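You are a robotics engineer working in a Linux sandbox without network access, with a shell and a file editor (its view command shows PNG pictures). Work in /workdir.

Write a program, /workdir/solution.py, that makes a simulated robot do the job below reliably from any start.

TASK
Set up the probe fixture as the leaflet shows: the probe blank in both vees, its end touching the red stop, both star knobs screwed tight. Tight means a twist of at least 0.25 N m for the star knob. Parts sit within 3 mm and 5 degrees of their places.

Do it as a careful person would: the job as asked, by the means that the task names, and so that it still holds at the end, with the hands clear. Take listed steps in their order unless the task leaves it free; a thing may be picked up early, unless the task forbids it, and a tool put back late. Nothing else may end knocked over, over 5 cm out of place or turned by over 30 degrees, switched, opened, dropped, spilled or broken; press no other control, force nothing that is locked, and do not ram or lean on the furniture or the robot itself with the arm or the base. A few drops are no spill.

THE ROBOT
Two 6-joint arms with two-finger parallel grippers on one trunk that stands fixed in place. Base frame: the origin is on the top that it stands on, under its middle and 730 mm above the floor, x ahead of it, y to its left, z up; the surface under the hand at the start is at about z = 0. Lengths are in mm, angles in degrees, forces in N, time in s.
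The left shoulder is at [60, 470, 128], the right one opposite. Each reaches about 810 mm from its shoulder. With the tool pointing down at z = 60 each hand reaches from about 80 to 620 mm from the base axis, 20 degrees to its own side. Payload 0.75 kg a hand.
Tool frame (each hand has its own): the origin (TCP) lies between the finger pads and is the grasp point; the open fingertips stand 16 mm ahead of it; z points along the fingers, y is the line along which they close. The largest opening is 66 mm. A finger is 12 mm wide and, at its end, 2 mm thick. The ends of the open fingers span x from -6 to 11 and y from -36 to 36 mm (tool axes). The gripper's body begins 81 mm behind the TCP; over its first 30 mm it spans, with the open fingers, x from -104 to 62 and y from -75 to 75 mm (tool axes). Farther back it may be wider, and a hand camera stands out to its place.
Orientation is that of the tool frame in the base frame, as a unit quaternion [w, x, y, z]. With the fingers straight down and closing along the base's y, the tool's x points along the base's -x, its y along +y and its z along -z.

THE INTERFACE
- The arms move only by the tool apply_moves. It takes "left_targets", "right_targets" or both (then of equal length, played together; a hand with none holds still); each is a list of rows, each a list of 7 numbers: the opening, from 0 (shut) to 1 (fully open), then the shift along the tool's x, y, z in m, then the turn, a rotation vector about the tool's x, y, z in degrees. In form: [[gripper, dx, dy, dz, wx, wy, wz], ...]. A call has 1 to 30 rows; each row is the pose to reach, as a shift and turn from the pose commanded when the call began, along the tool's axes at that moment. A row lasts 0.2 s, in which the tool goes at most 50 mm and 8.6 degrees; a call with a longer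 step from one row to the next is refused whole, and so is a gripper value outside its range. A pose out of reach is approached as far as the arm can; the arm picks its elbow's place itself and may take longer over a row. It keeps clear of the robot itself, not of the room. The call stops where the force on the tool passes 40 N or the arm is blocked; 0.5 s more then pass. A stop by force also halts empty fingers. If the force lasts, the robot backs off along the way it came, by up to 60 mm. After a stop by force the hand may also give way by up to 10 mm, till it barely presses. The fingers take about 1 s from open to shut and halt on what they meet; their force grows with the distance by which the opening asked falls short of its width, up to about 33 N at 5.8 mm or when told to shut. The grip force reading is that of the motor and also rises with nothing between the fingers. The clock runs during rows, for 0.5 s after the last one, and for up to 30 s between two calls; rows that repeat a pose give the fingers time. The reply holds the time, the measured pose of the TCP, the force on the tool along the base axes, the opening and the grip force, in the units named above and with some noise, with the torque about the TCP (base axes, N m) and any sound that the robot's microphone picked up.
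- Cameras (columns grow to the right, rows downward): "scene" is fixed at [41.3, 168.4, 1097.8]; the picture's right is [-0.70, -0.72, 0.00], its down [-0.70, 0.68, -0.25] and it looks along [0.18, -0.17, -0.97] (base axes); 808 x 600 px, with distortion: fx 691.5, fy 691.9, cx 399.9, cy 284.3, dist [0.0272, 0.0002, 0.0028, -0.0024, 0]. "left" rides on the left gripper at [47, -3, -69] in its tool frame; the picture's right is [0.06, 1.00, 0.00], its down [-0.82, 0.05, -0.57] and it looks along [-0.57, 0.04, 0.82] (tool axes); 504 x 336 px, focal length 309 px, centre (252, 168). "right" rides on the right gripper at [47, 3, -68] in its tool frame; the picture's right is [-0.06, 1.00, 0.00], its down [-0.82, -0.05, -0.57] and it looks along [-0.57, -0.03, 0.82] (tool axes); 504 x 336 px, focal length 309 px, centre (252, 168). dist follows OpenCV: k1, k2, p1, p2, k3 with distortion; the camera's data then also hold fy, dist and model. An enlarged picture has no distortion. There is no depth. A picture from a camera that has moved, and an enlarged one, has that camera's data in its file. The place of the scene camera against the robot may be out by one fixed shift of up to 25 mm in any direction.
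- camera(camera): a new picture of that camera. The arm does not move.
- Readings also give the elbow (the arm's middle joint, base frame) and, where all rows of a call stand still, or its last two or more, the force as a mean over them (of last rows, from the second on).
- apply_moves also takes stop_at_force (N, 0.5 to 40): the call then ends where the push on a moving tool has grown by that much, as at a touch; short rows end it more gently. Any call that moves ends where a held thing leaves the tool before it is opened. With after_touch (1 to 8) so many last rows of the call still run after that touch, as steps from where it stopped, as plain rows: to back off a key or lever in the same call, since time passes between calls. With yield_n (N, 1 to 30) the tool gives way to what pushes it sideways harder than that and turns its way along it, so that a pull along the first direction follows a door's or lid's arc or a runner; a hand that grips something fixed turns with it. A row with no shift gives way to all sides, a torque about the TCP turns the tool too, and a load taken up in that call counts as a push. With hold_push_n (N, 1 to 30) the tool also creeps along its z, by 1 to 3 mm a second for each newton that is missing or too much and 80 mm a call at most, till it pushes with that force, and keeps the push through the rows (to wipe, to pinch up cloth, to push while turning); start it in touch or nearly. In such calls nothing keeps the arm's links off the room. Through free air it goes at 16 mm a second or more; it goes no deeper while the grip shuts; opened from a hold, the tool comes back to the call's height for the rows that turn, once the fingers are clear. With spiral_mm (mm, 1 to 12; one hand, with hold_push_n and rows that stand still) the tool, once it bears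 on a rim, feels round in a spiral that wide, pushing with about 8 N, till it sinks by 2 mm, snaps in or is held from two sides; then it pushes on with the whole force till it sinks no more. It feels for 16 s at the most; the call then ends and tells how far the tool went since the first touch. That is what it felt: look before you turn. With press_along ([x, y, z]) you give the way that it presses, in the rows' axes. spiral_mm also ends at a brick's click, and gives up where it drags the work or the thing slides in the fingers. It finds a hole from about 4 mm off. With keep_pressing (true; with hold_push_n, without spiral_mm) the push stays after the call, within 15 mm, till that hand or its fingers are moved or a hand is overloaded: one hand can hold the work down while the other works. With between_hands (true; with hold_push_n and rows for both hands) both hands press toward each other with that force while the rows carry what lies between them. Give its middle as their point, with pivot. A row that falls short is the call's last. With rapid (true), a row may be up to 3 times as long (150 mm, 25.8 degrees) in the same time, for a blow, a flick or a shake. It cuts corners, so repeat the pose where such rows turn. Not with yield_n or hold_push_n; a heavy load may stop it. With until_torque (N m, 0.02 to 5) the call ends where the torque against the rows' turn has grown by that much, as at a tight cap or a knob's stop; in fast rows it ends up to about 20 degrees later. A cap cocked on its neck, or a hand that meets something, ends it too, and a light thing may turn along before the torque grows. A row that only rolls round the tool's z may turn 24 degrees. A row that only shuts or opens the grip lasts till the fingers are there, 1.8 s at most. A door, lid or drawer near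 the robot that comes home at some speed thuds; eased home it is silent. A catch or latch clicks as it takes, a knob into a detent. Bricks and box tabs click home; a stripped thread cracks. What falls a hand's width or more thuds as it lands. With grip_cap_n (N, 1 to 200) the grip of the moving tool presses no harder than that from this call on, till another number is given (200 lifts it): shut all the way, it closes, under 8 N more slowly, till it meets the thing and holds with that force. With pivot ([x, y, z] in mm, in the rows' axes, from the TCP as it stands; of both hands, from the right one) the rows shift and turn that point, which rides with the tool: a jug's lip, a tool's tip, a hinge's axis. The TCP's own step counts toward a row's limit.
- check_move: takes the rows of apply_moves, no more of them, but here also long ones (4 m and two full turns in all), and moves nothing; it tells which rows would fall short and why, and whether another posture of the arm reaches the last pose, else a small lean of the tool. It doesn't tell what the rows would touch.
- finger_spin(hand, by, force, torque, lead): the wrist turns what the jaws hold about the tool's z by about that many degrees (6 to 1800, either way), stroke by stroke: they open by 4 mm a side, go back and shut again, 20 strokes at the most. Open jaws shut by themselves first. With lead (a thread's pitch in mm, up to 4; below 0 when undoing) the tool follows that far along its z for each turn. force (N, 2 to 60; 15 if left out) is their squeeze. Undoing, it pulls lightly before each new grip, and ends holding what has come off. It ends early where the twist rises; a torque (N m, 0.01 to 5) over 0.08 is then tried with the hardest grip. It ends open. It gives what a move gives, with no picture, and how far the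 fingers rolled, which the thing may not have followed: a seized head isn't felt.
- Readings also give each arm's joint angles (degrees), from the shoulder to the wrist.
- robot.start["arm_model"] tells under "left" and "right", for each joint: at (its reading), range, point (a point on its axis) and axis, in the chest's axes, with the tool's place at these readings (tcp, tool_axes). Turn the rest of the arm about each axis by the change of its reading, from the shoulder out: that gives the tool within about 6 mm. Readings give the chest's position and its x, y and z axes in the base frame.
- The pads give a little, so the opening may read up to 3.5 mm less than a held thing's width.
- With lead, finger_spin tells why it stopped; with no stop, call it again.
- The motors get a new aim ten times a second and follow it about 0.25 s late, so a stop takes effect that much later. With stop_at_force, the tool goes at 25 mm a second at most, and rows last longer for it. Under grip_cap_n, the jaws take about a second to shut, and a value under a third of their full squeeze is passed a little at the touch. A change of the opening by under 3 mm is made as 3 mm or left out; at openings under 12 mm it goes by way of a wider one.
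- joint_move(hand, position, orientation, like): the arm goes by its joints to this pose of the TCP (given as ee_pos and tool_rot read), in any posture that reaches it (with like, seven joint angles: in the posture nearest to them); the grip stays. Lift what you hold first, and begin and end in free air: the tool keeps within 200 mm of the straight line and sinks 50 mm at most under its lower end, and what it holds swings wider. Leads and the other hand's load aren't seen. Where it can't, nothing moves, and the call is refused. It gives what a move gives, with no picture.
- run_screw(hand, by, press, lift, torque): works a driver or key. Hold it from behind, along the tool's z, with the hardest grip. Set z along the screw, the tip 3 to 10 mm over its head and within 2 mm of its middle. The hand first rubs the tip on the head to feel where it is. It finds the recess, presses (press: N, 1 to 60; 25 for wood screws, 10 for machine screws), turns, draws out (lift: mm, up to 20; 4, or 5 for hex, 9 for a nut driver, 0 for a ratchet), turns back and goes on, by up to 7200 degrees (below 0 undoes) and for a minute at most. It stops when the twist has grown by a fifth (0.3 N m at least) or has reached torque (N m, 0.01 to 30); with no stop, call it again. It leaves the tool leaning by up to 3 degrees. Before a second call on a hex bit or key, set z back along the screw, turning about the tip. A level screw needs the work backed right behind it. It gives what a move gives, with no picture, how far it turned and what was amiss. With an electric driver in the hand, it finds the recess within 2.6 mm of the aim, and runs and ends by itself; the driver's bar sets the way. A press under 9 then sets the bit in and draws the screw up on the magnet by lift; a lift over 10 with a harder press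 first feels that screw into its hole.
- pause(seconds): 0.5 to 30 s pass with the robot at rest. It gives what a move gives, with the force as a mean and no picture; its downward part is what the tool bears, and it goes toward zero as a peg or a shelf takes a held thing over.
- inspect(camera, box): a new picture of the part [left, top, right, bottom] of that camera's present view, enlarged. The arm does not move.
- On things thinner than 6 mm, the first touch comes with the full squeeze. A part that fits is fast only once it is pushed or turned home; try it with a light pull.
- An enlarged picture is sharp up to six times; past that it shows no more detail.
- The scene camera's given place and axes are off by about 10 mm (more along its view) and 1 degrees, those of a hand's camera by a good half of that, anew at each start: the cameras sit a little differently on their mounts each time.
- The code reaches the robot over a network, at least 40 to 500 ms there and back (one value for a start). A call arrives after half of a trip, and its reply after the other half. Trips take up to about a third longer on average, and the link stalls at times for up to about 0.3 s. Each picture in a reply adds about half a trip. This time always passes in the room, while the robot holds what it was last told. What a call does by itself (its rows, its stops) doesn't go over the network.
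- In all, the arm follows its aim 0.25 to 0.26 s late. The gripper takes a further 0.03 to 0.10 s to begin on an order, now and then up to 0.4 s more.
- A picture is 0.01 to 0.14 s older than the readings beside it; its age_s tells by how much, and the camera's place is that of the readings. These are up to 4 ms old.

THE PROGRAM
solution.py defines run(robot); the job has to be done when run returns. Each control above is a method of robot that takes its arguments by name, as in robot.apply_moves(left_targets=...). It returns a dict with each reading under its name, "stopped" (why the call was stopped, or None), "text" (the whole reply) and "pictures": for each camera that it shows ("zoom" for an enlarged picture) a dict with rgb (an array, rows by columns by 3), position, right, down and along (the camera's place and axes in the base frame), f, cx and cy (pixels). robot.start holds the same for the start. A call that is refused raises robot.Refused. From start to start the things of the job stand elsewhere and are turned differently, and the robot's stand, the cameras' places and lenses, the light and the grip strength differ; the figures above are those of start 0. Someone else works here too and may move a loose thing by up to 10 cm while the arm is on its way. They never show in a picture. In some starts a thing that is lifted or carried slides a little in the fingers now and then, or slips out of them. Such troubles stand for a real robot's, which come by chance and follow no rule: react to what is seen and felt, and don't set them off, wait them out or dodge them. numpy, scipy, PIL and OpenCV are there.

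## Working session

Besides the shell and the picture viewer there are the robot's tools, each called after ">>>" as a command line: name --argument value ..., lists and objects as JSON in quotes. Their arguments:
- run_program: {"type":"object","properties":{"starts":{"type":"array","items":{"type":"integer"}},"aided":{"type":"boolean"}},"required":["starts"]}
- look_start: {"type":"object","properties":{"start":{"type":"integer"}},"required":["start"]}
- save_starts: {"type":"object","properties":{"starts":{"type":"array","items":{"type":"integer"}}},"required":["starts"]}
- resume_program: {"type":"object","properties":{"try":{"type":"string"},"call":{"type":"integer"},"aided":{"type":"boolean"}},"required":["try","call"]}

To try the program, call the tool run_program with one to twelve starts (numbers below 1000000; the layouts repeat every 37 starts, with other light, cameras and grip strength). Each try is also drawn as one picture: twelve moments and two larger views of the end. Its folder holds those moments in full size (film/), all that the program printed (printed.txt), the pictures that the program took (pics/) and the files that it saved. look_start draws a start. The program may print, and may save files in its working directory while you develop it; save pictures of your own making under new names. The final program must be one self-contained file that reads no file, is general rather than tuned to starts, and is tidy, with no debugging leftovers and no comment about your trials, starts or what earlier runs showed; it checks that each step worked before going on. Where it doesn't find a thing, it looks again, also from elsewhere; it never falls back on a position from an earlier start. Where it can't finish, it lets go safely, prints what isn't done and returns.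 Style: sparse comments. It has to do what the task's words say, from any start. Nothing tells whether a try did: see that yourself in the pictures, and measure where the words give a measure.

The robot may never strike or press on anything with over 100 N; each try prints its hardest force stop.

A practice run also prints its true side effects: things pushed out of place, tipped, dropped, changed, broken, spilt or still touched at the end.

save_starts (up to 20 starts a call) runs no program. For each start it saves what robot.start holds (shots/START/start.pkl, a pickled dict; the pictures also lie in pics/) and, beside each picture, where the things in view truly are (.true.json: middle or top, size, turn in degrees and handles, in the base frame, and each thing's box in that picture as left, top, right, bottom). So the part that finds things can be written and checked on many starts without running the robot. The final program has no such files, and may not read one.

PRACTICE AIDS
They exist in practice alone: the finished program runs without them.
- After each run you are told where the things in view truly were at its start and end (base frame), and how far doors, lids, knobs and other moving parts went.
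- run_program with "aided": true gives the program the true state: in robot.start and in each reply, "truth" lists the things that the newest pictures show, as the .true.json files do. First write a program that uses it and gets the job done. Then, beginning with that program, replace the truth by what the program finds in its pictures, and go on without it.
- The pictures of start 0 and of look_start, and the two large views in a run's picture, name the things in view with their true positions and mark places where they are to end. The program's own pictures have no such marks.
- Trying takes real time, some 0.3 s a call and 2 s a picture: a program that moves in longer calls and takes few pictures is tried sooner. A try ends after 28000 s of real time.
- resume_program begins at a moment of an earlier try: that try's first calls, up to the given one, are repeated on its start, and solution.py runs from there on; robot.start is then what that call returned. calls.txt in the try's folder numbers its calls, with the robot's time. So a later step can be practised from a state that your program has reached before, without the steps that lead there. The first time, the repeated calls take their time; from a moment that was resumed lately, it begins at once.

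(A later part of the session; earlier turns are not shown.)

```bash
cd /workdir && cat src/h_motion.py
```

```text
FINGER_SECTIONS = [(-1.6, 8.4, 0, 1.6, 16), (-3, 9.2, 0.4, 3.4, 12), (-5.2, 10.4, 1, 6, 6), (-8, 12, 1.8, 9.6, -2), (-11.7, 14, 2.8, 14, -12),
                   (-14, 15.2, 3.4, 17, -18), (-16, 16.4, 4, 19.5, -24), (-19, 18, 4.5, 23, -32), (-22, 20, 5, 27, -40), (-32, 32, 6, 42, -60)]
FINGER_HULL = np.concatenate([densify(np.array([(x0, y0, z), (x1, y0, z), (x1, y1, z), (x0, y1, z), (x0, y0, z)]), 4 if z > 0 else 6.5 if z > -50 else 14)[1:]
                              for x0, x1, y0, y1, z in FINGER_SECTIONS])
BODY_HULL = np.array([(x, y, -81) for x in np.linspace(-104, 62, 9) for y in np.linspace(-75, 75, 8)]
                     + [(x, y, -125) for x in (-104, -20, 66) for y in (-75, 0, 75)]
                     + [(x, y, z) for x, z in ((34, -72), (60, -60)) for y in (-22, 0, 22)]
                     + [(x, y, -220) for x in (-55, 55) for y in (-55, 55)])
SELF_PROBES = np.array([(3, 35, 8, 0), (3, -35, 8, 0), (-1, 38, -37, 17), (-1, -38, -37, 17), (0, 0, -120, 70)], float)
SIGHT_LINE = unit([-0.36, 0, 0.93])
LEEWAY = 14, 11, 8, 6


def elbow_room(arm, poses):
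    """Roughly how far the gripper is from where the robot stops to spare its own base and mast."""
    X = SELF_PROBES[:, :3] @ np.swapaxes(poses[..., :3, :3], -1, -2) + poses[..., None, :3, 3]
    x, y, z = np.moveaxis(X - arm.chain.shoulder * [1, 1, 0], -1, 0)
    foot = np.maximum(np.hypot(np.maximum(x - 48, 0), np.maximum(np.abs(y) - 36 - 14 * ramp(x, 20, -10), 0)) - 71, z - 100)
    column = np.hypot(np.hypot(x, y), np.maximum(z - 150, 0)) - 88
    return np.minimum((np.minimum(foot, column) - SELF_PROBES[:, 3]).min(-1), np.linalg.norm(X[..., 2:, :2], axis=-1).min(-1) - 125)


def posture_cost(arm, poses):
    """How awkward each pose is for the arm; infinite where it cannot be taken."""
    q = arm.rig.rough_joints(poses)
    margin, overhang, room = arm.chain.margin(q), arm.chain.overhang(q), elbow_room(arm, poses)
    tilt = np.degrees(np.arccos(np.clip(-poses[..., 2, 2], -1, 1)))
    cost = (tilt / 35) ** 2 + 2 * ramp(margin, 14, 3) ** 2 + ramp(overhang, -15, 0) + (q[..., 5] / 400) ** 2 + 6 * ramp(room, 20, -6) ** 2
    return np.where((margin > 3) & (overhang < 0) & (tilt < 58) & (room > -6), cost, np.inf)


def crowding_cost(terrain, poses, openings):
    """How near the gripper comes to other things; infinite where it would touch them."""
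    R, p = poses[:, :3, :3].transpose(0, 2, 1), poses[:, None, :3, 3]
    half = FINGER_HULL + np.minimum(openings, FULL_WIDTH)[:, None, None] * [0, 0.5, 0]
    F, B = np.concatenate([half, half * [1, -1, 1]], 1) @ R + p, BODY_HULL @ R + p
    tight, near, loose = ((F[..., 2] - terrain.under(F, margin)).min(1) for margin in (0, 2, 6))
    body = (B[..., 2] - terrain.under(B, 12)).min(1)
    cost = 0.6 * ramp(tight, 2.5, 0.5) + 2.5 * (near < 0.1) + 0.8 * (loose < 0.1) + 1.5 * ramp(body, 12, 1)
    return np.where((tight > 0.1) & (body > 1) & (np.abs(B[..., 1]).max(1) < 600), cost, np.inf)


def retreat(poses):
    """The way up that keeps the open fingers beside the part."""
    y = poses[..., :3, 1]
    way = UP - y * y[..., 2:]
    return way / (np.linalg.norm(way, axis=-1, keepdims=True) + 1e-9)


def approach_cost(terrain, poses, openings):
    return np.maximum(crowding_cost(terrain, poses, openings), crowding_cost(terrain, shifted(poses, 12 * retreat(poses)), openings))


def opening_for(terrain, tool, width):
    """As wide as the room beside the part allows."""
    openings = width + np.array(LEEWAY, float)
    cost = approach_cost(terrain, np.array([tool] * len(LEEWAY)), openings) + 0.3 * np.arange(len(LEEWAY))
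    return openings[cost.argmin() if np.isfinite(cost).any() else -1]


def tool_costs(arm, terrain, poses, widths, rise, tried=48):
    """Cost of gripper poses (rows: grasps, columns: likenesses) that are come to from so far above."""
    cost = np.full(poses.shape[:2], np.inf)
    upright = (poses[..., 2, 2] < -0.53) & (np.abs(poses[..., 2, 1]) < 0.62)
    at = poses[upright]
    cost[upright] = posture_cost(arm, at) + 0.3 * posture_cost(arm, shifted(at, UP * rise)) + 12 * at[:, 2, 1] ** 2
    np.put_along_axis(cost, cost.argsort(1)[:, tried:], np.inf, 1)
    i, j = np.nonzero(np.isfinite(cost))
    for k in range(0, len(i), 200):
        some = i[k:k + 200], j[k:k + 200]
        cost[some] += approach_cost(terrain, poses[some], widths[some[0]] + LEEWAY[-1])
    return cost


class Station:
    """A pose of a part, with each arm's best cost and tool pose there for every grasp."""

    def __init__(self, arms, terrain, part, T, holds, toll=0.0):
        self.T, self.toll = T, toll
        grasps, widths, flaws = holds
        poses = (part.kind.levelled(T) @ part.kind.likenesses)[None] @ grasps[:, None]
        costs = np.array([tool_costs(arm, terrain, poses, widths, 45, 2 if toll else 48) for arm in arms])
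        for arm, tool in part.shunned:
            alike = (np.einsum("...ij,ij", poses[..., :3, :3], tool[:3, :3]) > 2.9) & (np.linalg.norm(poses[..., :3, 3] - tool[:3, 3], axis=-1) < 15)
            costs += 6 * alike * np.array([other is arm for other in arms])[:, None, None]
        self.costs = costs.min(2) + flaws / 2
        self.tools = poses[np.arange(len(poses)), costs.argmin(2)]


def relay_stations(arms, terrain, mat, part, holds):
    """Ways to set a part down on the bare mat."""
    kind, stations = part.kind, []
    room = cv2.distanceTransform(np.uint8((terrain.height == 0) & (cv2.blur(mat, (3, 3)) > 0.3)), cv2.DIST_L2, 5) * terrain.CELL
    X = terrain.grid()[::5, ::5].reshape(-1, 3)
    X = X[(X[:, 0] > 110) & (X[:, 0] < 520) & (np.abs(X[:, 1]) < 400) & (room[terrain.cells(X)] > min(kind.shape.radius, 30) + 8)]
    tolls = 3 + 2 * ramp(room[terrain.cells(X)], kind.shape.radius + 40, kind.shape.radius)
    hemmed = ramp(np.minimum(np.linalg.norm(X, axis=1), np.linalg.norm(np.abs(X) - np.abs(arms[0].chain.shoulder), axis=1) - 40), 260, 170)
    for k in spaced(X, -tolls - np.abs(X[:, 1]) / 400 - np.abs(X[:, 0] - 280) / 800, 60, 10):
        for R, risk in zip(kind.rests, kind.risks):
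            for yaw in range(0, 1 if kind.round and abs(R[2, 2]) > 0.99 else 180 if kind in (PIN, BLANK) else 360, 45):
                T = frame(rot([0, 0, yaw]) @ R)
                T = shifted(T, X[k] - apply(T, kind.shape.centre) * [1, 1, 0] - kind.lowest(T) * UP)
                if room[terrain.cells(apply(T, kind.shape.corners))].min() > 8:
                    stations.append(Station(arms, terrain, part, T, holds, tolls[k] + risk + 5 * kind.rolls(T) * hemmed[k]))
    return stations


def plan_transfer(arms, terrain, mat, part, seat):
    """The first move of the cheapest way to the seat, by way of the mat if need be: arm, grasp, tool pose and goal."""
    holds = part.kind.grasps, part.kind.widths, part.kind.flaws
    stations = [Station(arms, terrain, part, T, holds) for T in (part.T, seat)]
    if (stations[0].costs + stations[1].costs).min() > 8:
        stations += relay_stations(arms, terrain, mat, part, holds)
    costs = np.array([station.costs.ravel() for station in stations])
    links = np.array([(row + costs).min(1) for row in costs]) + [station.toll for station in stations]
    left = np.where(np.arange(len(stations)) == 1, 0, np.inf)
    for _ in range(3):
        left[2:] = (links + left).min(1)[2:]
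    total = links[0] + left
    if not np.isfinite(total.min()):
        raise Mishap(f"no way was found to bring the {part.kind.name} to its place")
    goal = stations[total.argmin()]
    a, grasp = np.unravel_index((stations[0].costs + goal.costs).argmin(), goal.costs.shape)
    log('plan', part.kind.name, arms[a].side, 'cost %.1f' % total.min(), 'tilts %.0f %.0f' % tuple(angle_between(s.tools[a, grasp][:3, 2], -UP) for s in (stations[0], goal)), 'relay' * (goal is not stations[1]), goal.T[:3, 3])  #D
    return arms[a], grasp, stations[0].tools[a, grasp], goal.T


def raised(arm, T, level):
    """The pose with the fingertips lifted to a level, drawn in if that is out of reach."""
    T = shifted(T, UP * max(0, level - apply(T, FINGERTIP)[2]))
    inward = unit((arm.chain.shoulder - T[:3, 3]) * [1, 1, 0])
    while arm.rig.rough_joints(T)[2] - arm.chain.crook < 14:
        T = shifted(T, 4 * inward)
    return T


def route(arm, terrain, T):
    """Joint vectors that lead the gripper, and what it holds, over everything to T."""
    half = FINGER_HULL[::5] + [0, max(arm.width, arm.grip * FULL_WIDTH) / 2, 0]
    hull = np.vstack([half, half * [1, -1, 1], BODY_HULL] + ([] if arm.held is None else [apply(arm.held.T, arm.held.kind.shape.skin[::17])]))
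    start, best = arm.pose, (-np.inf,)
    for level, detour in ((0, 0), (70, 0), (100, 0), (125, 0), (150, 0), (190, 0), (125, 1), (190, 1)):
        a, b = raised(arm, start, level), raised(arm, T, level)
        stops = [arm.rig.joints_for(a), arm.rig.joints_for(b)]
        if detour:
            stops.insert(1, np.r_[(stops[0][0] + stops[1][0]) / 2, -8, 98, 0, 90, (stops[0][5] + stops[1][5]) / 2])
        line = np.concatenate([np.linspace(p, q, 16) for p, q in zip(stops, stops[1:])])
        poses = np.array([arm.rig.true_pose(q) for q in line])
        X, room = hull @ poses[:, :3, :3].transpose(0, 2, 1) + poses[:, None, :3, 3], elbow_room(arm, poses)
        slack = min((X[..., 2] - terrain.under(X, 14)).min() - 16, 3 - arm.chain.overhang(line).max(),
                    room.min() - min(room[0], room[-1], 25) + 2, 0)
        if slack > best[0]:
            best = slack, a, b, stops
        if slack == 0:
            break
    _, a, b, stops = best
    up = arm.straight(a) if np.linalg.norm(a - start) > 3 else []
    down = arm.straight(T, b) if np.linalg.norm(b - T) > 0.1 else []
    return up + stops[1:] + down


def viewpoints(arm, terrain, point, distance, count, taken=(), facing=None):
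    """Tool poses that show a point from well separated sides, all roughly facing one way if that is given."""
    axes = np.array([tool_axes(yaw, lean) for yaw in range(0, 360, 15) for lean in (-30, -15, -5, 10, 25, 40)])
    poses = np.tile(np.eye(4), (len(axes), 1, 1))
    poses[:, :3, :3], rays = axes, axes @ SIGHT_LINE
    poses[:, :3, 3] = point - rays * distance - axes @ arm.rig.mount[:3, 3]
    cost = 0.4 * posture_cost(arm, poses) + crowding_cost(terrain, shifted(poses, -22 * UP), np.full(len(poses), FULL_WIDTH))
    P = point - rays * np.arange(25, 90, 4)[:, None, None]
    cost += 3 * (P[..., 2] < terrain.under(P, 6)).any(0) + ((rays[:, 2] + 0.86) / 0.14) ** 2 * 0.3 + np.where(elbow_room(arm, poses) > 22, 0, np.inf)
    if facing is not None:
        cost += 12 * ramp(rays @ facing, 0.35, 0.1)
    q, last, chosen, used = arm.rig.rough_joints(poses), arm.q, [], [unit(point - view.eye) for view in taken]
    for _ in range(count):
        total = cost + np.abs(q - last).max(1) / 200 + sum(5 * ramp(np.degrees(np.arccos(np.clip(rays @ ray, -1, 1))), 42, 0) for ray in used)
        k = total.argmin()
        if np.isfinite(total[k]):
            chosen.append(poses[k])
            used.append(rays[k])
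            last = q[k]
    return chosen
```

```bash
cd /workdir && tail -n 75 runs/017_start22/log.txt | cut -c1-190 | head -60; echo ......; tail -n 60 runs/017_start32/log.txt | cut -c1-190 | head -50
```

```text
38|56 board [369.01 323.43   1.15] 0.9131736526946108
73|111 board [ 367.26 -303.98    0.16] 0.9109442060085837
73|111 plate [416.55 -19.99 468.7 ] 0.945906432748538
86|141 fingers 0.12708196309529518 [-0.22  0.05 -0.09]
100|162 fingers 0.1657680562532838 [-0.05 -0.07 -0.37]
100|162 spot vee block [397. 240.  20.] t0 s0.74 T2; [493. 257.  20.] t0 s0.70 T2; [397. 217.  20.] t0 s0.35 T23;
100|162 spot probe blank [447. 316.  31.] t90 s0.56 T2;
100|162 spot dowel pin [292. 197.  24.] t0 s0.61 T2; [170. 405.   4.] t90 s0.57 T3; [318. 370.  24.] t0 s0.57 T3; [296. 292.  24.] t0 s0.48 T2; [478. 275.  17.] t0 s0.28 T180; [246. 321.  13
100|162 spot end stop [ 508. -316.   10.] t90 s0.54 T3; [ 506. -305.   23.] t127 s0.19 T15;
100|162 spot height setter [ 357. -224.   27.] t0 s0.69 T2;
100|162 spot strap clamp [ 338. -268.   14.] t0 s0.73 T2; [ 257. -229.   14.] t0 s0.71 T2;
100|162 spot star knob [ 373. -394.   21.] t0 s0.67 T61; [ 382. -333.   21.] t0 s0.66 T2;
100|162 spot heel post [ 323. -350.   31.] t0 s0.65 T3; [ 508. -251.    9.] t102 s0.52 T3; [ 380. -337.   38.] t30 s0.16 T62;
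100|162 spot washer [ 290. -363.   19.] t0 s0.75 T3; [ 290. -403.   19.] t0 s0.75 T3;
104|198 examine dowel pin [292.16 197.13  23.58] moved [-0.14  0.16 -0.21] tilt 0 score 0.81 T2
104|198 plan dowel pin left cost 2.0 tilts 30 30  [472.53 -53.89   8.  ]
107|202   near 40 [-0.04 -0.   -0.1 ] share 0.68
110|206   near 14 [-0.01  0.    0.02] share 0.60
112|209   at grasp [-0.27  0.48 -0.59] opening 22
113|210   shut w 6.7 off 0.4 [-0.05  0.    0.29]
115|212   gauge 0 [0.8 0.8 0.8] [0.78 0.12 0.12] [-0.08  0.02  0.05] w 6.7
118|216   gauge 0 [0.75 0.75 0.78] [ 0.37 -0.03 -0.33] [ 0.03 -0.15 -0.01] w 6.7
119|216   plate agreement 0.46
121|220   over [-0.8   0.26 -1.85]
122|221   in [-0.31 -0.03  2.49] [-2.0, 1.6, 7.7]
123|222   in [ 0.81 -1.01  0.58] [3.2, -1.6, 2.7]
124|224   down 0 5 [ 0.93 -0.71  2.19] [-1.2, 1.1, 0.7]
125|225   down 0 -1 [ 0.86 -0.67  4.37] [-5.1, 4.9, 2.7]
127|228   down 2.5 -1 [ 0.95 -0.62  4.21] [-3.9, 6.3, 1.6]
129|230   down -2.5 -1 [ 0.74 -0.49  2.73] [2.5, -3.8, 5.2]
130|230   gauge 0 [0.58 0.58 0.62] [-0.11  0.07 -0.14] [-0.01  0.71  0.01] w 6.7
135|240   seated dowel pin [-0.03 -0.04 -0.08] tilt 0.4 [0.79 0.57 0.45 0.4  0.38 0.79]
139|252 examine dowel pin [168.46 404.22   2.4 ] moved [-1.08 -0.49 -1.48] tilt 89 score 0.67 T4
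139|252 MISHAP no place was found to look from
144|267 examine dowel pin [168.35 404.22   2.07] moved [-1.19 -0.49 -1.82] tilt 89 score 0.63 T4
144|267 MISHAP no place was found to look from
149|282 examine dowel pin [168.55 404.61   2.48] moved [-0.99 -0.11 -1.4 ] tilt 90 score 0.61 T4
149|282 MISHAP no place was found to look from
154|298 examine dowel pin [168.7  404.52   2.84] moved [-0.84 -0.19 -1.05] tilt 90 score 0.59 T4
154|298 MISHAP no place was found to look from
159|313 examine dowel pin [168.51 404.3    2.64] moved [-1.03 -0.42 -1.24] tilt 89 score 0.60 T4
159|313 MISHAP no place was found to look from
164|329 examine dowel pin [168.65 404.3    2.69] moved [-0.89 -0.42 -1.19] tilt 89 score 0.64 T4
164|329 MISHAP no place was found to look from
169|344 examine dowel pin [168.7  404.25   2.65] moved [-0.84 -0.47 -1.23] tilt 89 score 0.67 T4
169|344 MISHAP no place was found to look from
174|360 examine dowel pin [168.54 404.29   2.37] moved [-1.   -0.42 -1.51] tilt 89 score 0.67 T4
174|360 MISHAP no place was found to look from
179|375 examine dowel pin [168.47 404.27   2.67] moved [-1.07 -0.45 -1.21] tilt 89 score 0.61 T4
179|375 MISHAP no place was found to look from
184|391 examine dowel pin [168.41 404.29   2.65] moved [-1.12 -0.42 -1.23] tilt 91 score 0.63 T4
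184|391 MISHAP no place was found to look from
189|406 examine dowel pin [168.59 404.28   2.72] moved [-0.95 -0.44 -1.17] tilt 90 score 0.70 T4
189|406 MISHAP no place was found to look from
194|421 examine dowel pin [168.69 404.17   2.77] moved [-0.85 -0.54 -1.12] tilt 89 score 0.67 T4
194|421 MISHAP no place was found to look from
199|437 examine dowel pin [168.45 404.28   2.39] moved [-1.09 -0.44 -1.49] tilt 90 score 0.67 T4
199|437 MISHAP no place was found to look from
204|452 examine dowel pin [168.61 404.4    2.67] moved [-0.93 -0.32 -1.21] tilt 89 score 0.66 T4
204|452 MISHAP no place was found to look from
......
100|167 spot strap clamp [ 213. -335.   12.] t1 s0.77 T3; [ 287. -273.   14.] t0 s0.58 T1;
100|167 spot star knob [ 306. -474.   21.] t0 s0.61 T999; [ 354. -375.   21.] t0 s0.55 T999;
100|167 spot heel post [ 372. -443.   31.] t0 s0.61 T1; [ 322. -228.   22.] t0 s0.50 T1; [ 316. -231.    8.] t90 s0.23 T15; [ 353. -372.   40.] t39 s0.23 T75;
100|167 spot washer [ 240. -424.   19.] t0 s0.75 T1; [ 241. -464.   19.] t0 s0.72 T1;
104|203 examine dowel pin [290.41 197.33  23.71] moved [ 0.19  0.11 -0.03] tilt 0 score 0.74 T1
104|203 plan dowel pin left cost 0.2 tilts 0 0  [313.65 -46.12   8.  ]
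107|209   near 40 [-0.03  0.   -0.01] share 0.68
110|212   near 14 [-0.03 -0.01  0.  ] share 0.67
112|215   at grasp [ 1.46  0.16 -0.33] opening 22
113|216   shut w 6.6 off -1.3 [-0.29  0.   -0.06]
115|219   gauge 0 [0.77 0.77 0.77] [-0.05  0.14 -0.1 ] [-0.26 -0.12 -0.  ] w 6.6
118|223   gauge 0 [0.72 0.72 0.73] [-0.2  -0.01  0.12] [ 0.01  0.   -0.  ] w 6.6
119|223   plate agreement 0.87
121|227   over [-0.5  -1.07  1.04]
123|230   over [ 0.83 -1.61  6.21]
125|233   over [-0.19  0.86 -1.17]
126|234   in [-0.12  0.32 -1.18] [-2.3, 5.4, -0.9]
127|236   down 0 5 [-0.11  0.18  0.92] [1.7, -1.1, 1.2]
128|237   down 0 -1 [0.22 0.3  1.43] [2.6, -4.5, 2.3]
129|237   gauge 0 [0.66 0.66 0.66] [-0.05  0.01 -0.09] [ 0.02 -0.03  0.  ] w 6.6
134|245   seated dowel pin [ 0.01  0.12 -0.12] tilt 0.4 [0.71 0.68 0.55 0.29 0.29 0.71]
138|252 examine dowel pin [250.24 369.79  23.67] moved [-0.3   0.16 -0.  ] tilt 0 score 0.66 T1
138|252 plan dowel pin left cost 0.3 tilts 10 10  [285.32 -64.9    8.  ]
141|258   near 40 [-0.12 -0.19 -0.17] share 0.75
144|261   near 14 [0.05 0.04 0.06] share 0.76
146|264   at grasp [-0.06 -0.31  0.85] opening 22
147|266   shut w 6.6 off 0.2 [-0.08  0.   -0.09]
149|268   gauge 0 [0.59 0.59 0.6 ] [0.05 0.05 0.16] [-0.12  0.01 -0.02] w 6.6
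152|273   gauge 0 [0.65 0.65 0.69] [-0.27  0.05 -0.06] [-0.06 -0.01 -0.01] w 6.6
153|273   plate agreement 0.83
155|277   over [-0.16 -0.99  2.23]
157|279   over [-0.16 -0.18  0.04]
158|281   in [-0.14  0.23 -3.02] [4.8, -8.9, 0.3]
159|282   down 0 -1 [0.28 0.08 1.41] [2.6, -3.0, 8.1]
160|282   gauge 0 [0.61 0.61 0.61] [-0.03  0.01  0.02] [0.01 0.03 0.  ] w 6.6
165|290   seated dowel pin [ 0.   -0.18  0.11] tilt 0.0 [0.71 0.61 0.51 0.48 0.41 0.71]
169|300 examine dowel pin [298.64 390.71  35.12] moved [ 5.6  -7.67 20.  ] tilt 49 score 0.25 T53
171|305 examine dowel pin [292.2  397.92  15.84] moved [-0.84 -0.47  0.73] tilt 5 score 0.23 T51
175|317 examine dowel pin [210.77 461.71   6.4 ] moved [ 0.01 -0.1   2.06] tilt 90 score 0.30 T102
178|329 examine dowel pin [210.8  465.     7.92] moved [0.04 3.19 3.58] tilt 90 score 0.18 T105
182|337 examine dowel pin [319.97 378.23  12.95] moved [-11.42   4.55  -3.79] tilt 90 score 0.07 T70
186|344 examine dowel pin [196.52 256.    13.28] moved [-1.82  5.83  0.29] tilt 90 score 0.33 T56
188|350 examine dowel pin [196.5  258.68  13.42] moved [-1.85  8.51  0.43] tilt 90 score 0.30 T57
220|399 spot dowel pin [ 89. 364.  15.] t0 s0.54 T0; [249. 240.  24.] t0 s0.42 T1; [461. 322.  15.] t0 s0.35 T209;
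220|399 MISHAP no place was found to look from
220|399 MISHAP no place was found to look from
220|399 MISHAP no place was found to look from
220|399 MISHAP no place was found to look from
220|399 MISHAP no place was found to look from
220|399 MISHAP no place was found to look from
```

```bash
cd /workdir && head -12 runs/017_start32/log.txt | cut -c1-420; echo ....; tail -n 52 runs/017_start30/log.txt | cut -c1-220
```

```text
38|56 board [325.15 275.97   1.59] 0.8784227820372399
73|112 board [ 317.98 -367.92    0.18] 0.9002145922746781
73|112 plate [250.66 -27.56 483.58] 0.9607703281027105
86|144 fingers 0.21512033204954642 [-0.43 -0.01 -0.82]
100|167 fingers 0.14572129890744062 [-0.1   0.03  0.24]
100|167 spot vee block [308. 378.  20.] t0 s0.75 T1; [447. 343.  19.] t0 s0.74 T1; [425. 354.  20.] t0 s0.19 T26;
100|167 spot probe blank [399. 263.  31.] t90 s0.58 T0;
100|167 spot dowel pin [290. 197.  24.] t0 s0.70 T1; [251. 370.  24.] t0 s0.59 T1; [293. 398.  15.] t0 s0.32 T52; [211. 462.   4.] t90 s0.30 T103; [331. 374.  17.] t0 s0.30 T81; [198. 250.  13.] t90 s0.26 T53;
100|167 spot end stop [ 424. -462.   31.] t0 s0.47 T1;
100|167 spot height setter [ 496. -250.   17.] t180 s0.66 T0;
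100|167 spot strap clamp [ 213. -335.   12.] t1 s0.77 T3; [ 287. -273.   14.] t0 s0.58 T1;
100|167 spot star knob [ 306. -474.   21.] t0 s0.61 T999; [ 354. -375.   21.] t0 s0.55 T999;
....
593|1088 examine heel post [340.97 -59.08   7.62] moved [-0.5  -0.18 -0.33] tilt 90 score 0.69 T2
593|1088 plan heel post left cost 5.0 tilts 45 45  [330.97 206.41  10.  ]
597|1097   near 40 [0.02 0.03 0.11] share 0.30
600|1101   near 14 [0.03 0.03 0.11] share 0.36
602|1104   at grasp [-0.61 -0.61  0.14] opening 30
603|1106   shut w 14.6 off 0.9 [ 0.26  0.   -0.15]
605|1108   gauge 8 [0.66 0.71 0.71] [-1.07  0.09 -0.73] [-0.03  0.12 -0.03] w 14.6
608|1115   gauge 0 [0.85 0.85 0.85] [-0.32  0.1   0.39] [ 0.01 -0.39  0.01] w 14.6
609|1115   plate agreement 0.71
611|1119   over [ 0.25  0.18 -0.17]
612|1120   in [ 0.4  -0.25 -0.48] [1.0, 0.0, 1.5]
613|1122   down 0 5 [0.23 0.43 1.31] [1.0, -2.5, 0.2]
614|1123   down 0 -1 [ 0.23 -0.15  0.99] [0.4, -1.3, 0.2]
615|1123   gauge 0 [0.86 0.86 0.86] [0.02 0.02 0.04] [-0.02  0.01 -0.02] w 14.6
620|1130   seated heel post [-0.24 -0.02  0.34] tilt 0.3 [0.82 0.82 0.56 0.45 0.39 0.82]
628|1144 examine probe blank [397.15 366.54  30.71] moved [-0.37  0.28 -0.31] tilt 90 score 0.57 T2
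630|1151 examine probe blank [397.26 365.58  30.83] moved [-0.26 -0.67 -0.2 ] tilt 90 score 0.58 T2
630|1151 plan probe blank left cost 0.1 tilts 0 0  [175.18 131.58  43.3 ]
633|1160   near 40 [ 0.02  0.03 -0.02] share 0.47
636|1163   near 14 [ 0.    0.03 -0.  ] share 0.61
638|1166   at grasp [-0.24 -0.3  -0.58] opening 18
639|1168   shut w 2.6 off 0.1 [ 0.06 -0.    0.21]
641|1170   gauge 0 [0.61 0.61 0.61] [-0.17  0.09  0.27] [-0.    0.32 -0.23] w 2.6
644|1175   gauge 0 [0.69 0.69 0.69] [ 0.36 -0.08 -0.59] [0.01 0.16 0.16] w 2.6
645|1175   plate agreement 0.38
656|1200   gauge 0 [0.68 0.68 0.7 ] [ 0.38 -0.04 -0.49] [0.   0.16 0.01] w 2.6
658|1204   over [ 0.6  -1.26 -0.03]
660|1207   over [ 0.34  0.33 -0.71]
661|1208   in [-0.01 -0.55  1.59] [0.1, 0.6, 2.5]
662|1210   down 0 -1 [-0.13 -0.57  2.19] [1.0, 2.3, 9.9]
663|1210   gauge 0 [0.63 0.63 0.63] [0.1  0.05 0.27] [0.   0.06 0.23] w 2.6
664|1212   pushed 4 1.6 [-2.7, 3.3, -0.6]
665|1214   pushed 7 0.7 [-3.3, 5.9, 1.2]
666|1215   pushed 10 1.2 [-4.7, 5.7, 2.2]
667|1217   pushed 13 3.6 [-6.5, 6.0, 4.3]
672|1225   seated probe blank [ 0.   -0.34 -0.1 ] tilt 0.1 [0.55 0.57 0.57]
676|1232 gap [-0.29 -0.49] [0.36, 0.37]
681|1242 examine strap clamp [ 288.87 -219.48   13.8 ] moved [-0.04 -0.3   0.91] tilt 0 score 0.74 T3
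681|1242 plan strap clamp right cost 2.5 tilts 30 30  [231.36 170.29  45.3 ]
684|1249   near 40 [-0.02  0.09 -0.24] share 0.65
687|1252   near 14 [ 0.01 -0.01  0.01] share 0.78
689|1256   at grasp [-0.98 -0.17 -1.15] opening 36
690|1257   shut w 21.3 off -0.8 [-0.21  0.   -0.3 ]
692|1259   gauge 0 [0.8 0.8 0.8] [ 0.18 -0.09 -0.59] [0.13 0.19 0.15] w 21.3
695|1264   gauge 0 [0.72 0.72 0.75] [ 0.41 -0.   -0.09] [0.01 0.14 0.06] w 21.3
696|1264   plate agreement 0.40
704|1281 plate [281.38 157.66 360.8 ] 0.24476650563607086
712|1305 plate [281.35 157.92 360.61] 0.3037974683544304
715|1311   gauge 0 [0.83 0.83 0.83] [ 0.14  0.03 -0.07] [-0.19  0.06 -0.16] w 21.3
718|1318   gauge 0 [0.8  0.8  0.81] [-0.17  0.02  0.05] [-0.11  0.14  0.07] w 21.3
721|1324   set down 2.0837364235396567 [-0.1, 0.7, 0.5]
722|1325   set down [0.04 0.78 0.57] [-3.3, -4.2, -1.7]
```

View /workdir/runs/017_start30/film.png

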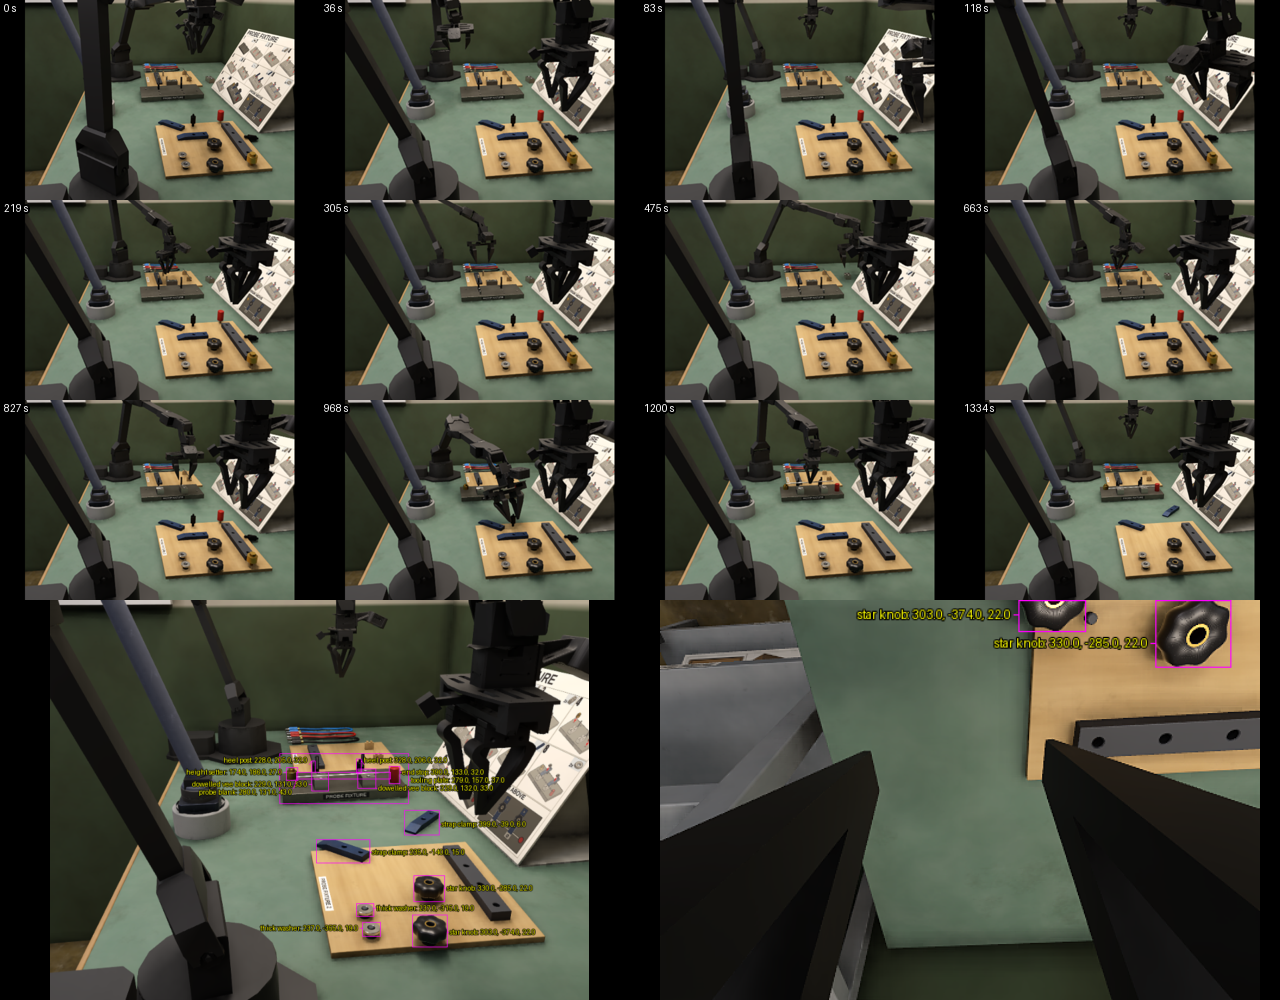

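```bash
cd /workdir && cat src/c_calib.py
```

```text
PLATE_HALF, PLATE_TOP = (130, 65), 22.0
BOARD_HALF, BOARD_TOP = (130.3, 125.3), 9.0
HOLES = np.array([(-50, -42), (-50, -8), (50, -42), (50, -8), (-105, 30), (110.3, -25), (-50, 48), (50, 48)], float)
STUDS, STUD_TOP = np.array([(-50, 17), (50, 17)], float), 52.0


class Rig:
    """An arm's true geometry: joint offsets, sag under gravity, the camera's mount, link lengths and the base's seat."""

    SPREAD = np.array([2, 1, 1, 4, 3, 3, 0.08, 0.15, 0.5, 0.4, 0.7, 0.7, 0.7, 7, 7, 7, 1, 1, 0.3, 0.3, 1, 1, 1.5])

    def __init__(self, start, side):
        self.side = side
        self.chain = Chain(start["arm_model"][side], np.array(start["chest position"]))
        self.given_mount = inv(read_pose(start, side)) @ lens_frame(start["pictures"][side])
        self.H, self.g, self.turns = np.diag([0, 0, 0, 0.02, 0.02, 0.02]), np.zeros(6), np.zeros((3, 3))
        self.tie(read_pose(start, side), lens_frame(start["pictures"][side]))
        self.mat = np.zeros(3, np.float32)
        self.fingers_seen = False
        self.set_errors(np.zeros(len(self.SPREAD)))

    def tie(self, reading, lens):
        """A picture's place differs from the readings by a part that rides with the tool and a fixed shift; learns both."""
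        J = np.hstack([reading[:3, :3], np.eye(3)])
        self.H, self.g = self.H + J.T @ J, self.g + J.T @ (lens - reading)[:3, 3]
        self.turns += reading[:3, :3].T @ lens[:3, :3]
        x, (U, _, V) = np.linalg.solve(self.H, self.g), np.linalg.svd(self.turns)
        self.lens_offset, self.lens_shift = frame(U @ V, x[:3]), x[3:]

    def joints_at(self, lens):
        return self.chain.inverse(shifted(lens, -self.lens_shift) @ inv(self.lens_offset))

    def set_errors(self, x):
        self.errors = x
        self.bracket = frame(rot(x[10:13]) @ self.given_mount[:3, :3], self.given_mount[:3, 3] + x[13:16])
        if not self.fingers_seen:
            self.mount = self.bracket
        self.real = copy.copy(self.chain)
        self.real.upper += x[16]
        self.real.fore += x[17]
        R = rot([x[18], x[19], 0])
        self.seat = frame(R, self.chain.shoulder - R @ self.chain.shoulder + x[20:])

    def weight_torques(self, q):
        origins, axes, T = self.chain.links(q)
        masses = ((0.8, (origins[1] + origins[2]) / 2, 1), (0.65, (origins[2] + origins[3]) / 2, 2),
                  (0.9, origins[3] + 75 * T[:3, 2], 4))
        lever = np.array([sum(m * (p - origins[j]) for m, p, last in masses if last >= j) for j in range(1, 5)])
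        return 9.8e-3 * (lever[:, 0] * axes[1:5, 1] - lever[:, 1] * axes[1:5, 0])

    def slack(self, q):
        return self.errors[:6] + np.r_[0, self.errors[6:10] * self.weight_torques(q), 0]

    def camera_pose(self, q):
        return self.seat @ self.real.forward(q + self.slack(q)) @ self.bracket

    def true_pose(self, q):
        return self.camera_pose(q) @ inv(self.mount)

    def rough_joints(self, T):
        return self.real.inverse(inv(self.seat) @ T @ self.mount @ inv(self.bracket)) - self.errors[:6]

    def joints_for(self, T):
        """The readings at which the tool truly has this pose."""
        q = self.rough_joints(T)
        return q + self.errors[:6] - self.slack(q)

    def twists(self, q):
        """The camera's turn about the origin and its shift for each error."""
        def turns(axes, points):
            return np.hstack([axes, np.radians(np.cross(points, axes))])

        def shifts(axes):
            return np.hstack([np.zeros_like(axes), axes])

        origins, axes, T = self.real.links(q + self.slack(q))
        joints = turns(axes, origins)
        return np.vstack([joints, joints[1:5] * self.weight_torques(q)[:, None],
                          turns(T[:3, :3].T, (T @ self.bracket)[:3, 3]), shifts(T[:3, :3].T),
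                          shifts(np.array([unit(origins[2] - origins[1]), axes[3]])),
                          turns(np.eye(3)[:2], origins[0]), shifts(np.eye(3))]).T

    def locate_fingers(self, views):
        """Finds the camera's place against the fingers; returns the misfit in pixels."""
        prior, moved = np.diag(np.array([0.25, 0.25, 1, 1.2, 1.2, 1.5]) ** -2), np.zeros(6)
        self.mount, self.fingers_seen = self.bracket, True
        for reach in (25, 16, 10, 6, 4, 2, 2):
            H, g, misfit = prior.copy(), -prior @ moved, []
            for view in views:
                view.set_pose(self.mount)
                X, t = finger_outline(view.width)
                uv, n = view.normals(X, t)
                zoom, noise = view.f / LENS, max(0.4, reach / 5)
                offset, strength = view.find_edges(uv, n, reach * zoom, np.tile([1.0, 0, 0], (len(X), 1)), masked=False)
                good = (strength > 0.25) & (uv > 3).all(1) & (uv < np.array(view.rgb.shape[1::-1]) - 4).all(1)
                J, r = -view.slopes(X[good], n[good], view.eye) / zoom, offset[good] / zoom
                w = pull(r, noise) * 0.1 / noise ** 2
                H, g = H + J.T @ (J * w[:, None]), g + J.T @ (w * r)
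                misfit += np.abs(r).tolist()
            d = np.linalg.solve(H, g)
            self.mount, moved = nudged(self.mount, d, self.mount[:3, 3]), moved + d
        for view in views:
            view.refresh()
        return np.median(misfit) if len(misfit) > 30 * len(views) else np.inf


class Landmark:
    """A flat slab on the table: the plate or a parts board."""

    def __init__(self, name, half, top, colour, holes=(), studs=()):
        self.name, self.half, self.top, self.colour, self.holes, self.studs = name, np.array(half, float), top, colour, holes, studs
        self.place = None

    @property
    def T(self):
        return frame(rot([0, 0, self.place[2]]), [*self.place[:2], 0])

    def covers(self, X, margin=0.0):
        return (np.abs(apply(inv(self.T), X)[..., :2]) < self.half + margin).all(-1)

    def outline(self, eye, fine):
        eye = apply(inv(self.T), eye)
        corners = self.half * [(-1, -1), (1, -1), (1, 1), (-1, 1)]
        pieces = []
        for a, b in zip(corners, np.roll(corners, -1, 0)):
            facing = (eye[:2] - a) @ [b[1] - a[1], a[0] - b[0]] > 0
            z = self.top - 0.7 if not facing else self.top - 1.3 if len(self.holes) else 1.4
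            X, t = segment([*a, z], [*b, z], 7)
            pieces.append((X, t, np.zeros(len(X), bool)))
        for hole in self.holes if fine else ():
            pieces.append((*circle([*hole, self.top - 0.6], 4.15, 12), np.ones(12, bool)))
        for stud in self.studs if fine else ():
            X, t = circle([*stud, self.top + STUD_TOP - 1], 4, 20)
            far = (X[:, :2] - stud) @ unit(eye[:2] - stud) < 0.7
            pieces.append((X[far], t[far], np.ones(far.sum(), bool)))
        return joined(pieces)

    def observe(self, view, reach, cover=None):
        """Model points, the image points that match them, the image normals, and the share of points that found a match."""
        X, t, hole = self.outline(view.eye, reach < 6)
        W = apply(self.T, X)
        uv, n = view.normals(W, t @ self.T[:3, :3].T)
        keep = view.clear(uv) & ((W - view.eye) @ view.T[:3, 2] > 30) & (np.linalg.norm(W - view.eye, axis=1) < 520)
        if cover is not None and keep.any():
            keep[keep] = ~cover(view.eye, W[keep])
        X, uv, n, hole = X[keep], uv[keep], n[keep], hole[keep]
        if len(X) < 6:
            return None
        if reach < 6:
            offset, strength = view.find_edges(uv, n, reach, np.where(hole[:, None], [1.0, 0, 0], [0, -3.0, 0]))
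            beyond = is_mat(view.tones(uv + n * (offset[:, None] + 4)))
            good = (strength > 0.1) & (hole | (beyond > 0.5))
        else:
            offsets = np.arange(-reach - 5, reach + 6)
            line = uv[:, None] + n[:, None] * offsets[:, None]
            seen, clear = view.tones(line), view.clear(line)
            inner, outer = (ndimage.uniform_filter1d(kind(seen) * clear, 5, 1) for kind in (self.colour, is_mat))
            fit = inner[:, 2:-8] * outer[:, 8:-2]
            j = (fit * np.exp(-0.5 * (offsets[5:-5] / reach) ** 2)).argmax(1)
            offset, good = offsets[5:-5][j], fit[np.arange(len(j)), j] > 0.4
        if good.sum() < 6:
            return None
        return X[good], (uv + n * offset[:, None])[good], n[good], good.mean()

    def agreement(self, views, cover=None):
        """The share of the edges in sight that lie within a pixel and a half of the model's."""
        met, total = 0.0, 5.0
        for view in views:
            seen = self.observe(view, 3, cover)
            if seen:
                X, uv, n, share = seen
                met += (np.abs(((view.project(apply(self.T, X)) - uv) * n).sum(1)) < 1.5).sum()
                total += len(X) / share
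        return met / total

    def search(self, views, xs, ys, turns):
        """Rough place from colour alone; returns how well it fits."""
        step = 5
        grid = np.stack([*np.meshgrid(np.arange(xs[0] - 170, xs[1] + 170, step), np.arange(ys[0] - 170, ys[1] + 170, step))], -1)
        X = np.concatenate([grid, np.full_like(grid[..., :1], self.top)], -1).astype(float)
        own, mat, seen = np.zeros((3, *X.shape[:2]), np.float32)
        for view in views:
            uv = view.project(X)
            clear = view.clear(uv) & (np.linalg.norm(X - view.eye, axis=-1) < 520)
            t = view.tones(uv)
            own += clear * self.colour(t) * (t[..., 0] > 3.7)
            mat += clear * is_mat(t)
            seen += clear
        own, mat = own / (seen + 0.3), mat / (seen + 0.3)
        local = np.stack(np.meshgrid(*[np.arange(-34, 35) * step] * 2), -1)
        best = -1
        for turn in turns:
            out = (np.abs(local @ rot([0, 0, turn])[:2, :2]) - self.half).max(-1)
            inside, ring = ((m / m.sum()).astype(np.float32) for m in (out < 0, (out > 0) & (out < 20)))
            score = cv2.matchTemplate(own - mat, inside, cv2.TM_CCORR) + cv2.matchTemplate(mat - own, ring, cv2.TM_CCORR)
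            j, i = np.unravel_index(score.argmax(), score.shape)
            if score[j, i] > best:
                best, self.place = score[j, i], np.array([*grid[j + 34, i + 34], turn], float)
        return best


def plate_mark():
    return Landmark("plate", PLATE_HALF, PLATE_TOP, is_grey, HOLES, STUDS)


def pull(residual, scale):
    return 1 / (1 + (residual / scale) ** 2)


class Calibration:
    """Fits both arms' errors and the landmarks' places to all that was seen of the landmarks and fingers."""

    PLAY = np.array([0.04] * 3 + [0.15] * 3)

    def __init__(self, rigs):
        self.rigs, self.sightings = rigs, {}

    def measure(self, views, reach, marks, cover=None):
        for view in views:
            for mark in marks:
                seen = mark.observe(view, reach, cover)
                self.sightings.pop((view, mark), None)
                if seen:
                    self.sightings[view, mark] = seen[:3]

    def solve(self, scale, rounds=2):
        views, marks = (list(dict.fromkeys(key[k] for key in self.sightings)) for k in (0, 1))
        m = len(Rig.SPREAD)
        size = 2 * m + 3 * len(marks)
        slots = {rig: slice(m * k, m * k + m) for k, rig in enumerate(self.rigs)}
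        slots.update({mark: slice(2 * m + 3 * k, 2 * m + 3 * k + 3) for k, mark in enumerate(marks)})
        for _ in range(rounds):
            H, g = np.eye(size) * 1e-4, np.zeros(size)
            for rig in self.rigs:
                H[slots[rig], slots[rig]] += np.diag(rig.SPREAD ** -2.0)
                g[slots[rig]] -= rig.errors / rig.SPREAD ** 2
            twists = {view: view.rig.twists(view.q) for view in views}
            for (view, mark), (X, uv, n) in self.sightings.items():
                W = apply(mark.T, X)
                r = ((view.project(W) - uv) * n).sum(1)
                A = view.slopes(W, n, view.eye)
                w = pull(r, scale) * 0.3 / scale ** 2
                N, b = A.T @ (A * w[:, None]), A.T @ (w * r)
                soften = np.linalg.inv(np.eye(6) + N * self.PLAY ** 2)
                B = np.zeros((6, size))
                B[:, slots[view.rig]] = -twists[view]
                B[:, slots[mark]] = np.array([[0, 0, 0, 1, 0, 0], [0, 0, 0, 0, 1, 0], [0, 0, 1, *np.radians(np.cross(mark.T[:3, 3], UP))]]).T
                B[3:] += np.radians(np.cross(B[:3].T, view.eye)).T
                H += B.T @ soften @ N @ B
                g -= B.T @ soften @ b
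            d = np.linalg.solve(H, g)
            for rig in self.rigs:
                rig.set_errors(rig.errors + d[slots[rig]])
            for mark in marks:
                mark.place = mark.place + d[slots[mark]]
            for view in views:
                view.set_pose(view.rig.camera_pose(view.q))

    def settle(self, views, reaches, marks, cover=None):
        for reach in reaches:
            self.measure(views, reach, marks, cover)
            self.solve(max(0.5, reach / 4))
            for view in views:
                view.refresh()

    def forget(self, views):
        self.sightings = {key: seen for key, seen in self.sightings.items() if key[0] not in views}


def learn_mat_colour(views):
    t = np.concatenate([tones(view.rgb[::6, ::6]).reshape(-1, 3) for view in views])
    t = t[t[:, 0] > 3.9]
    green = t[t[:, 1] < np.percentile(t[:, 1], 10) + 0.1]
    views[0].rig.mat = np.array([0, *np.median(green[:, 1:], 0)], np.float32)
```

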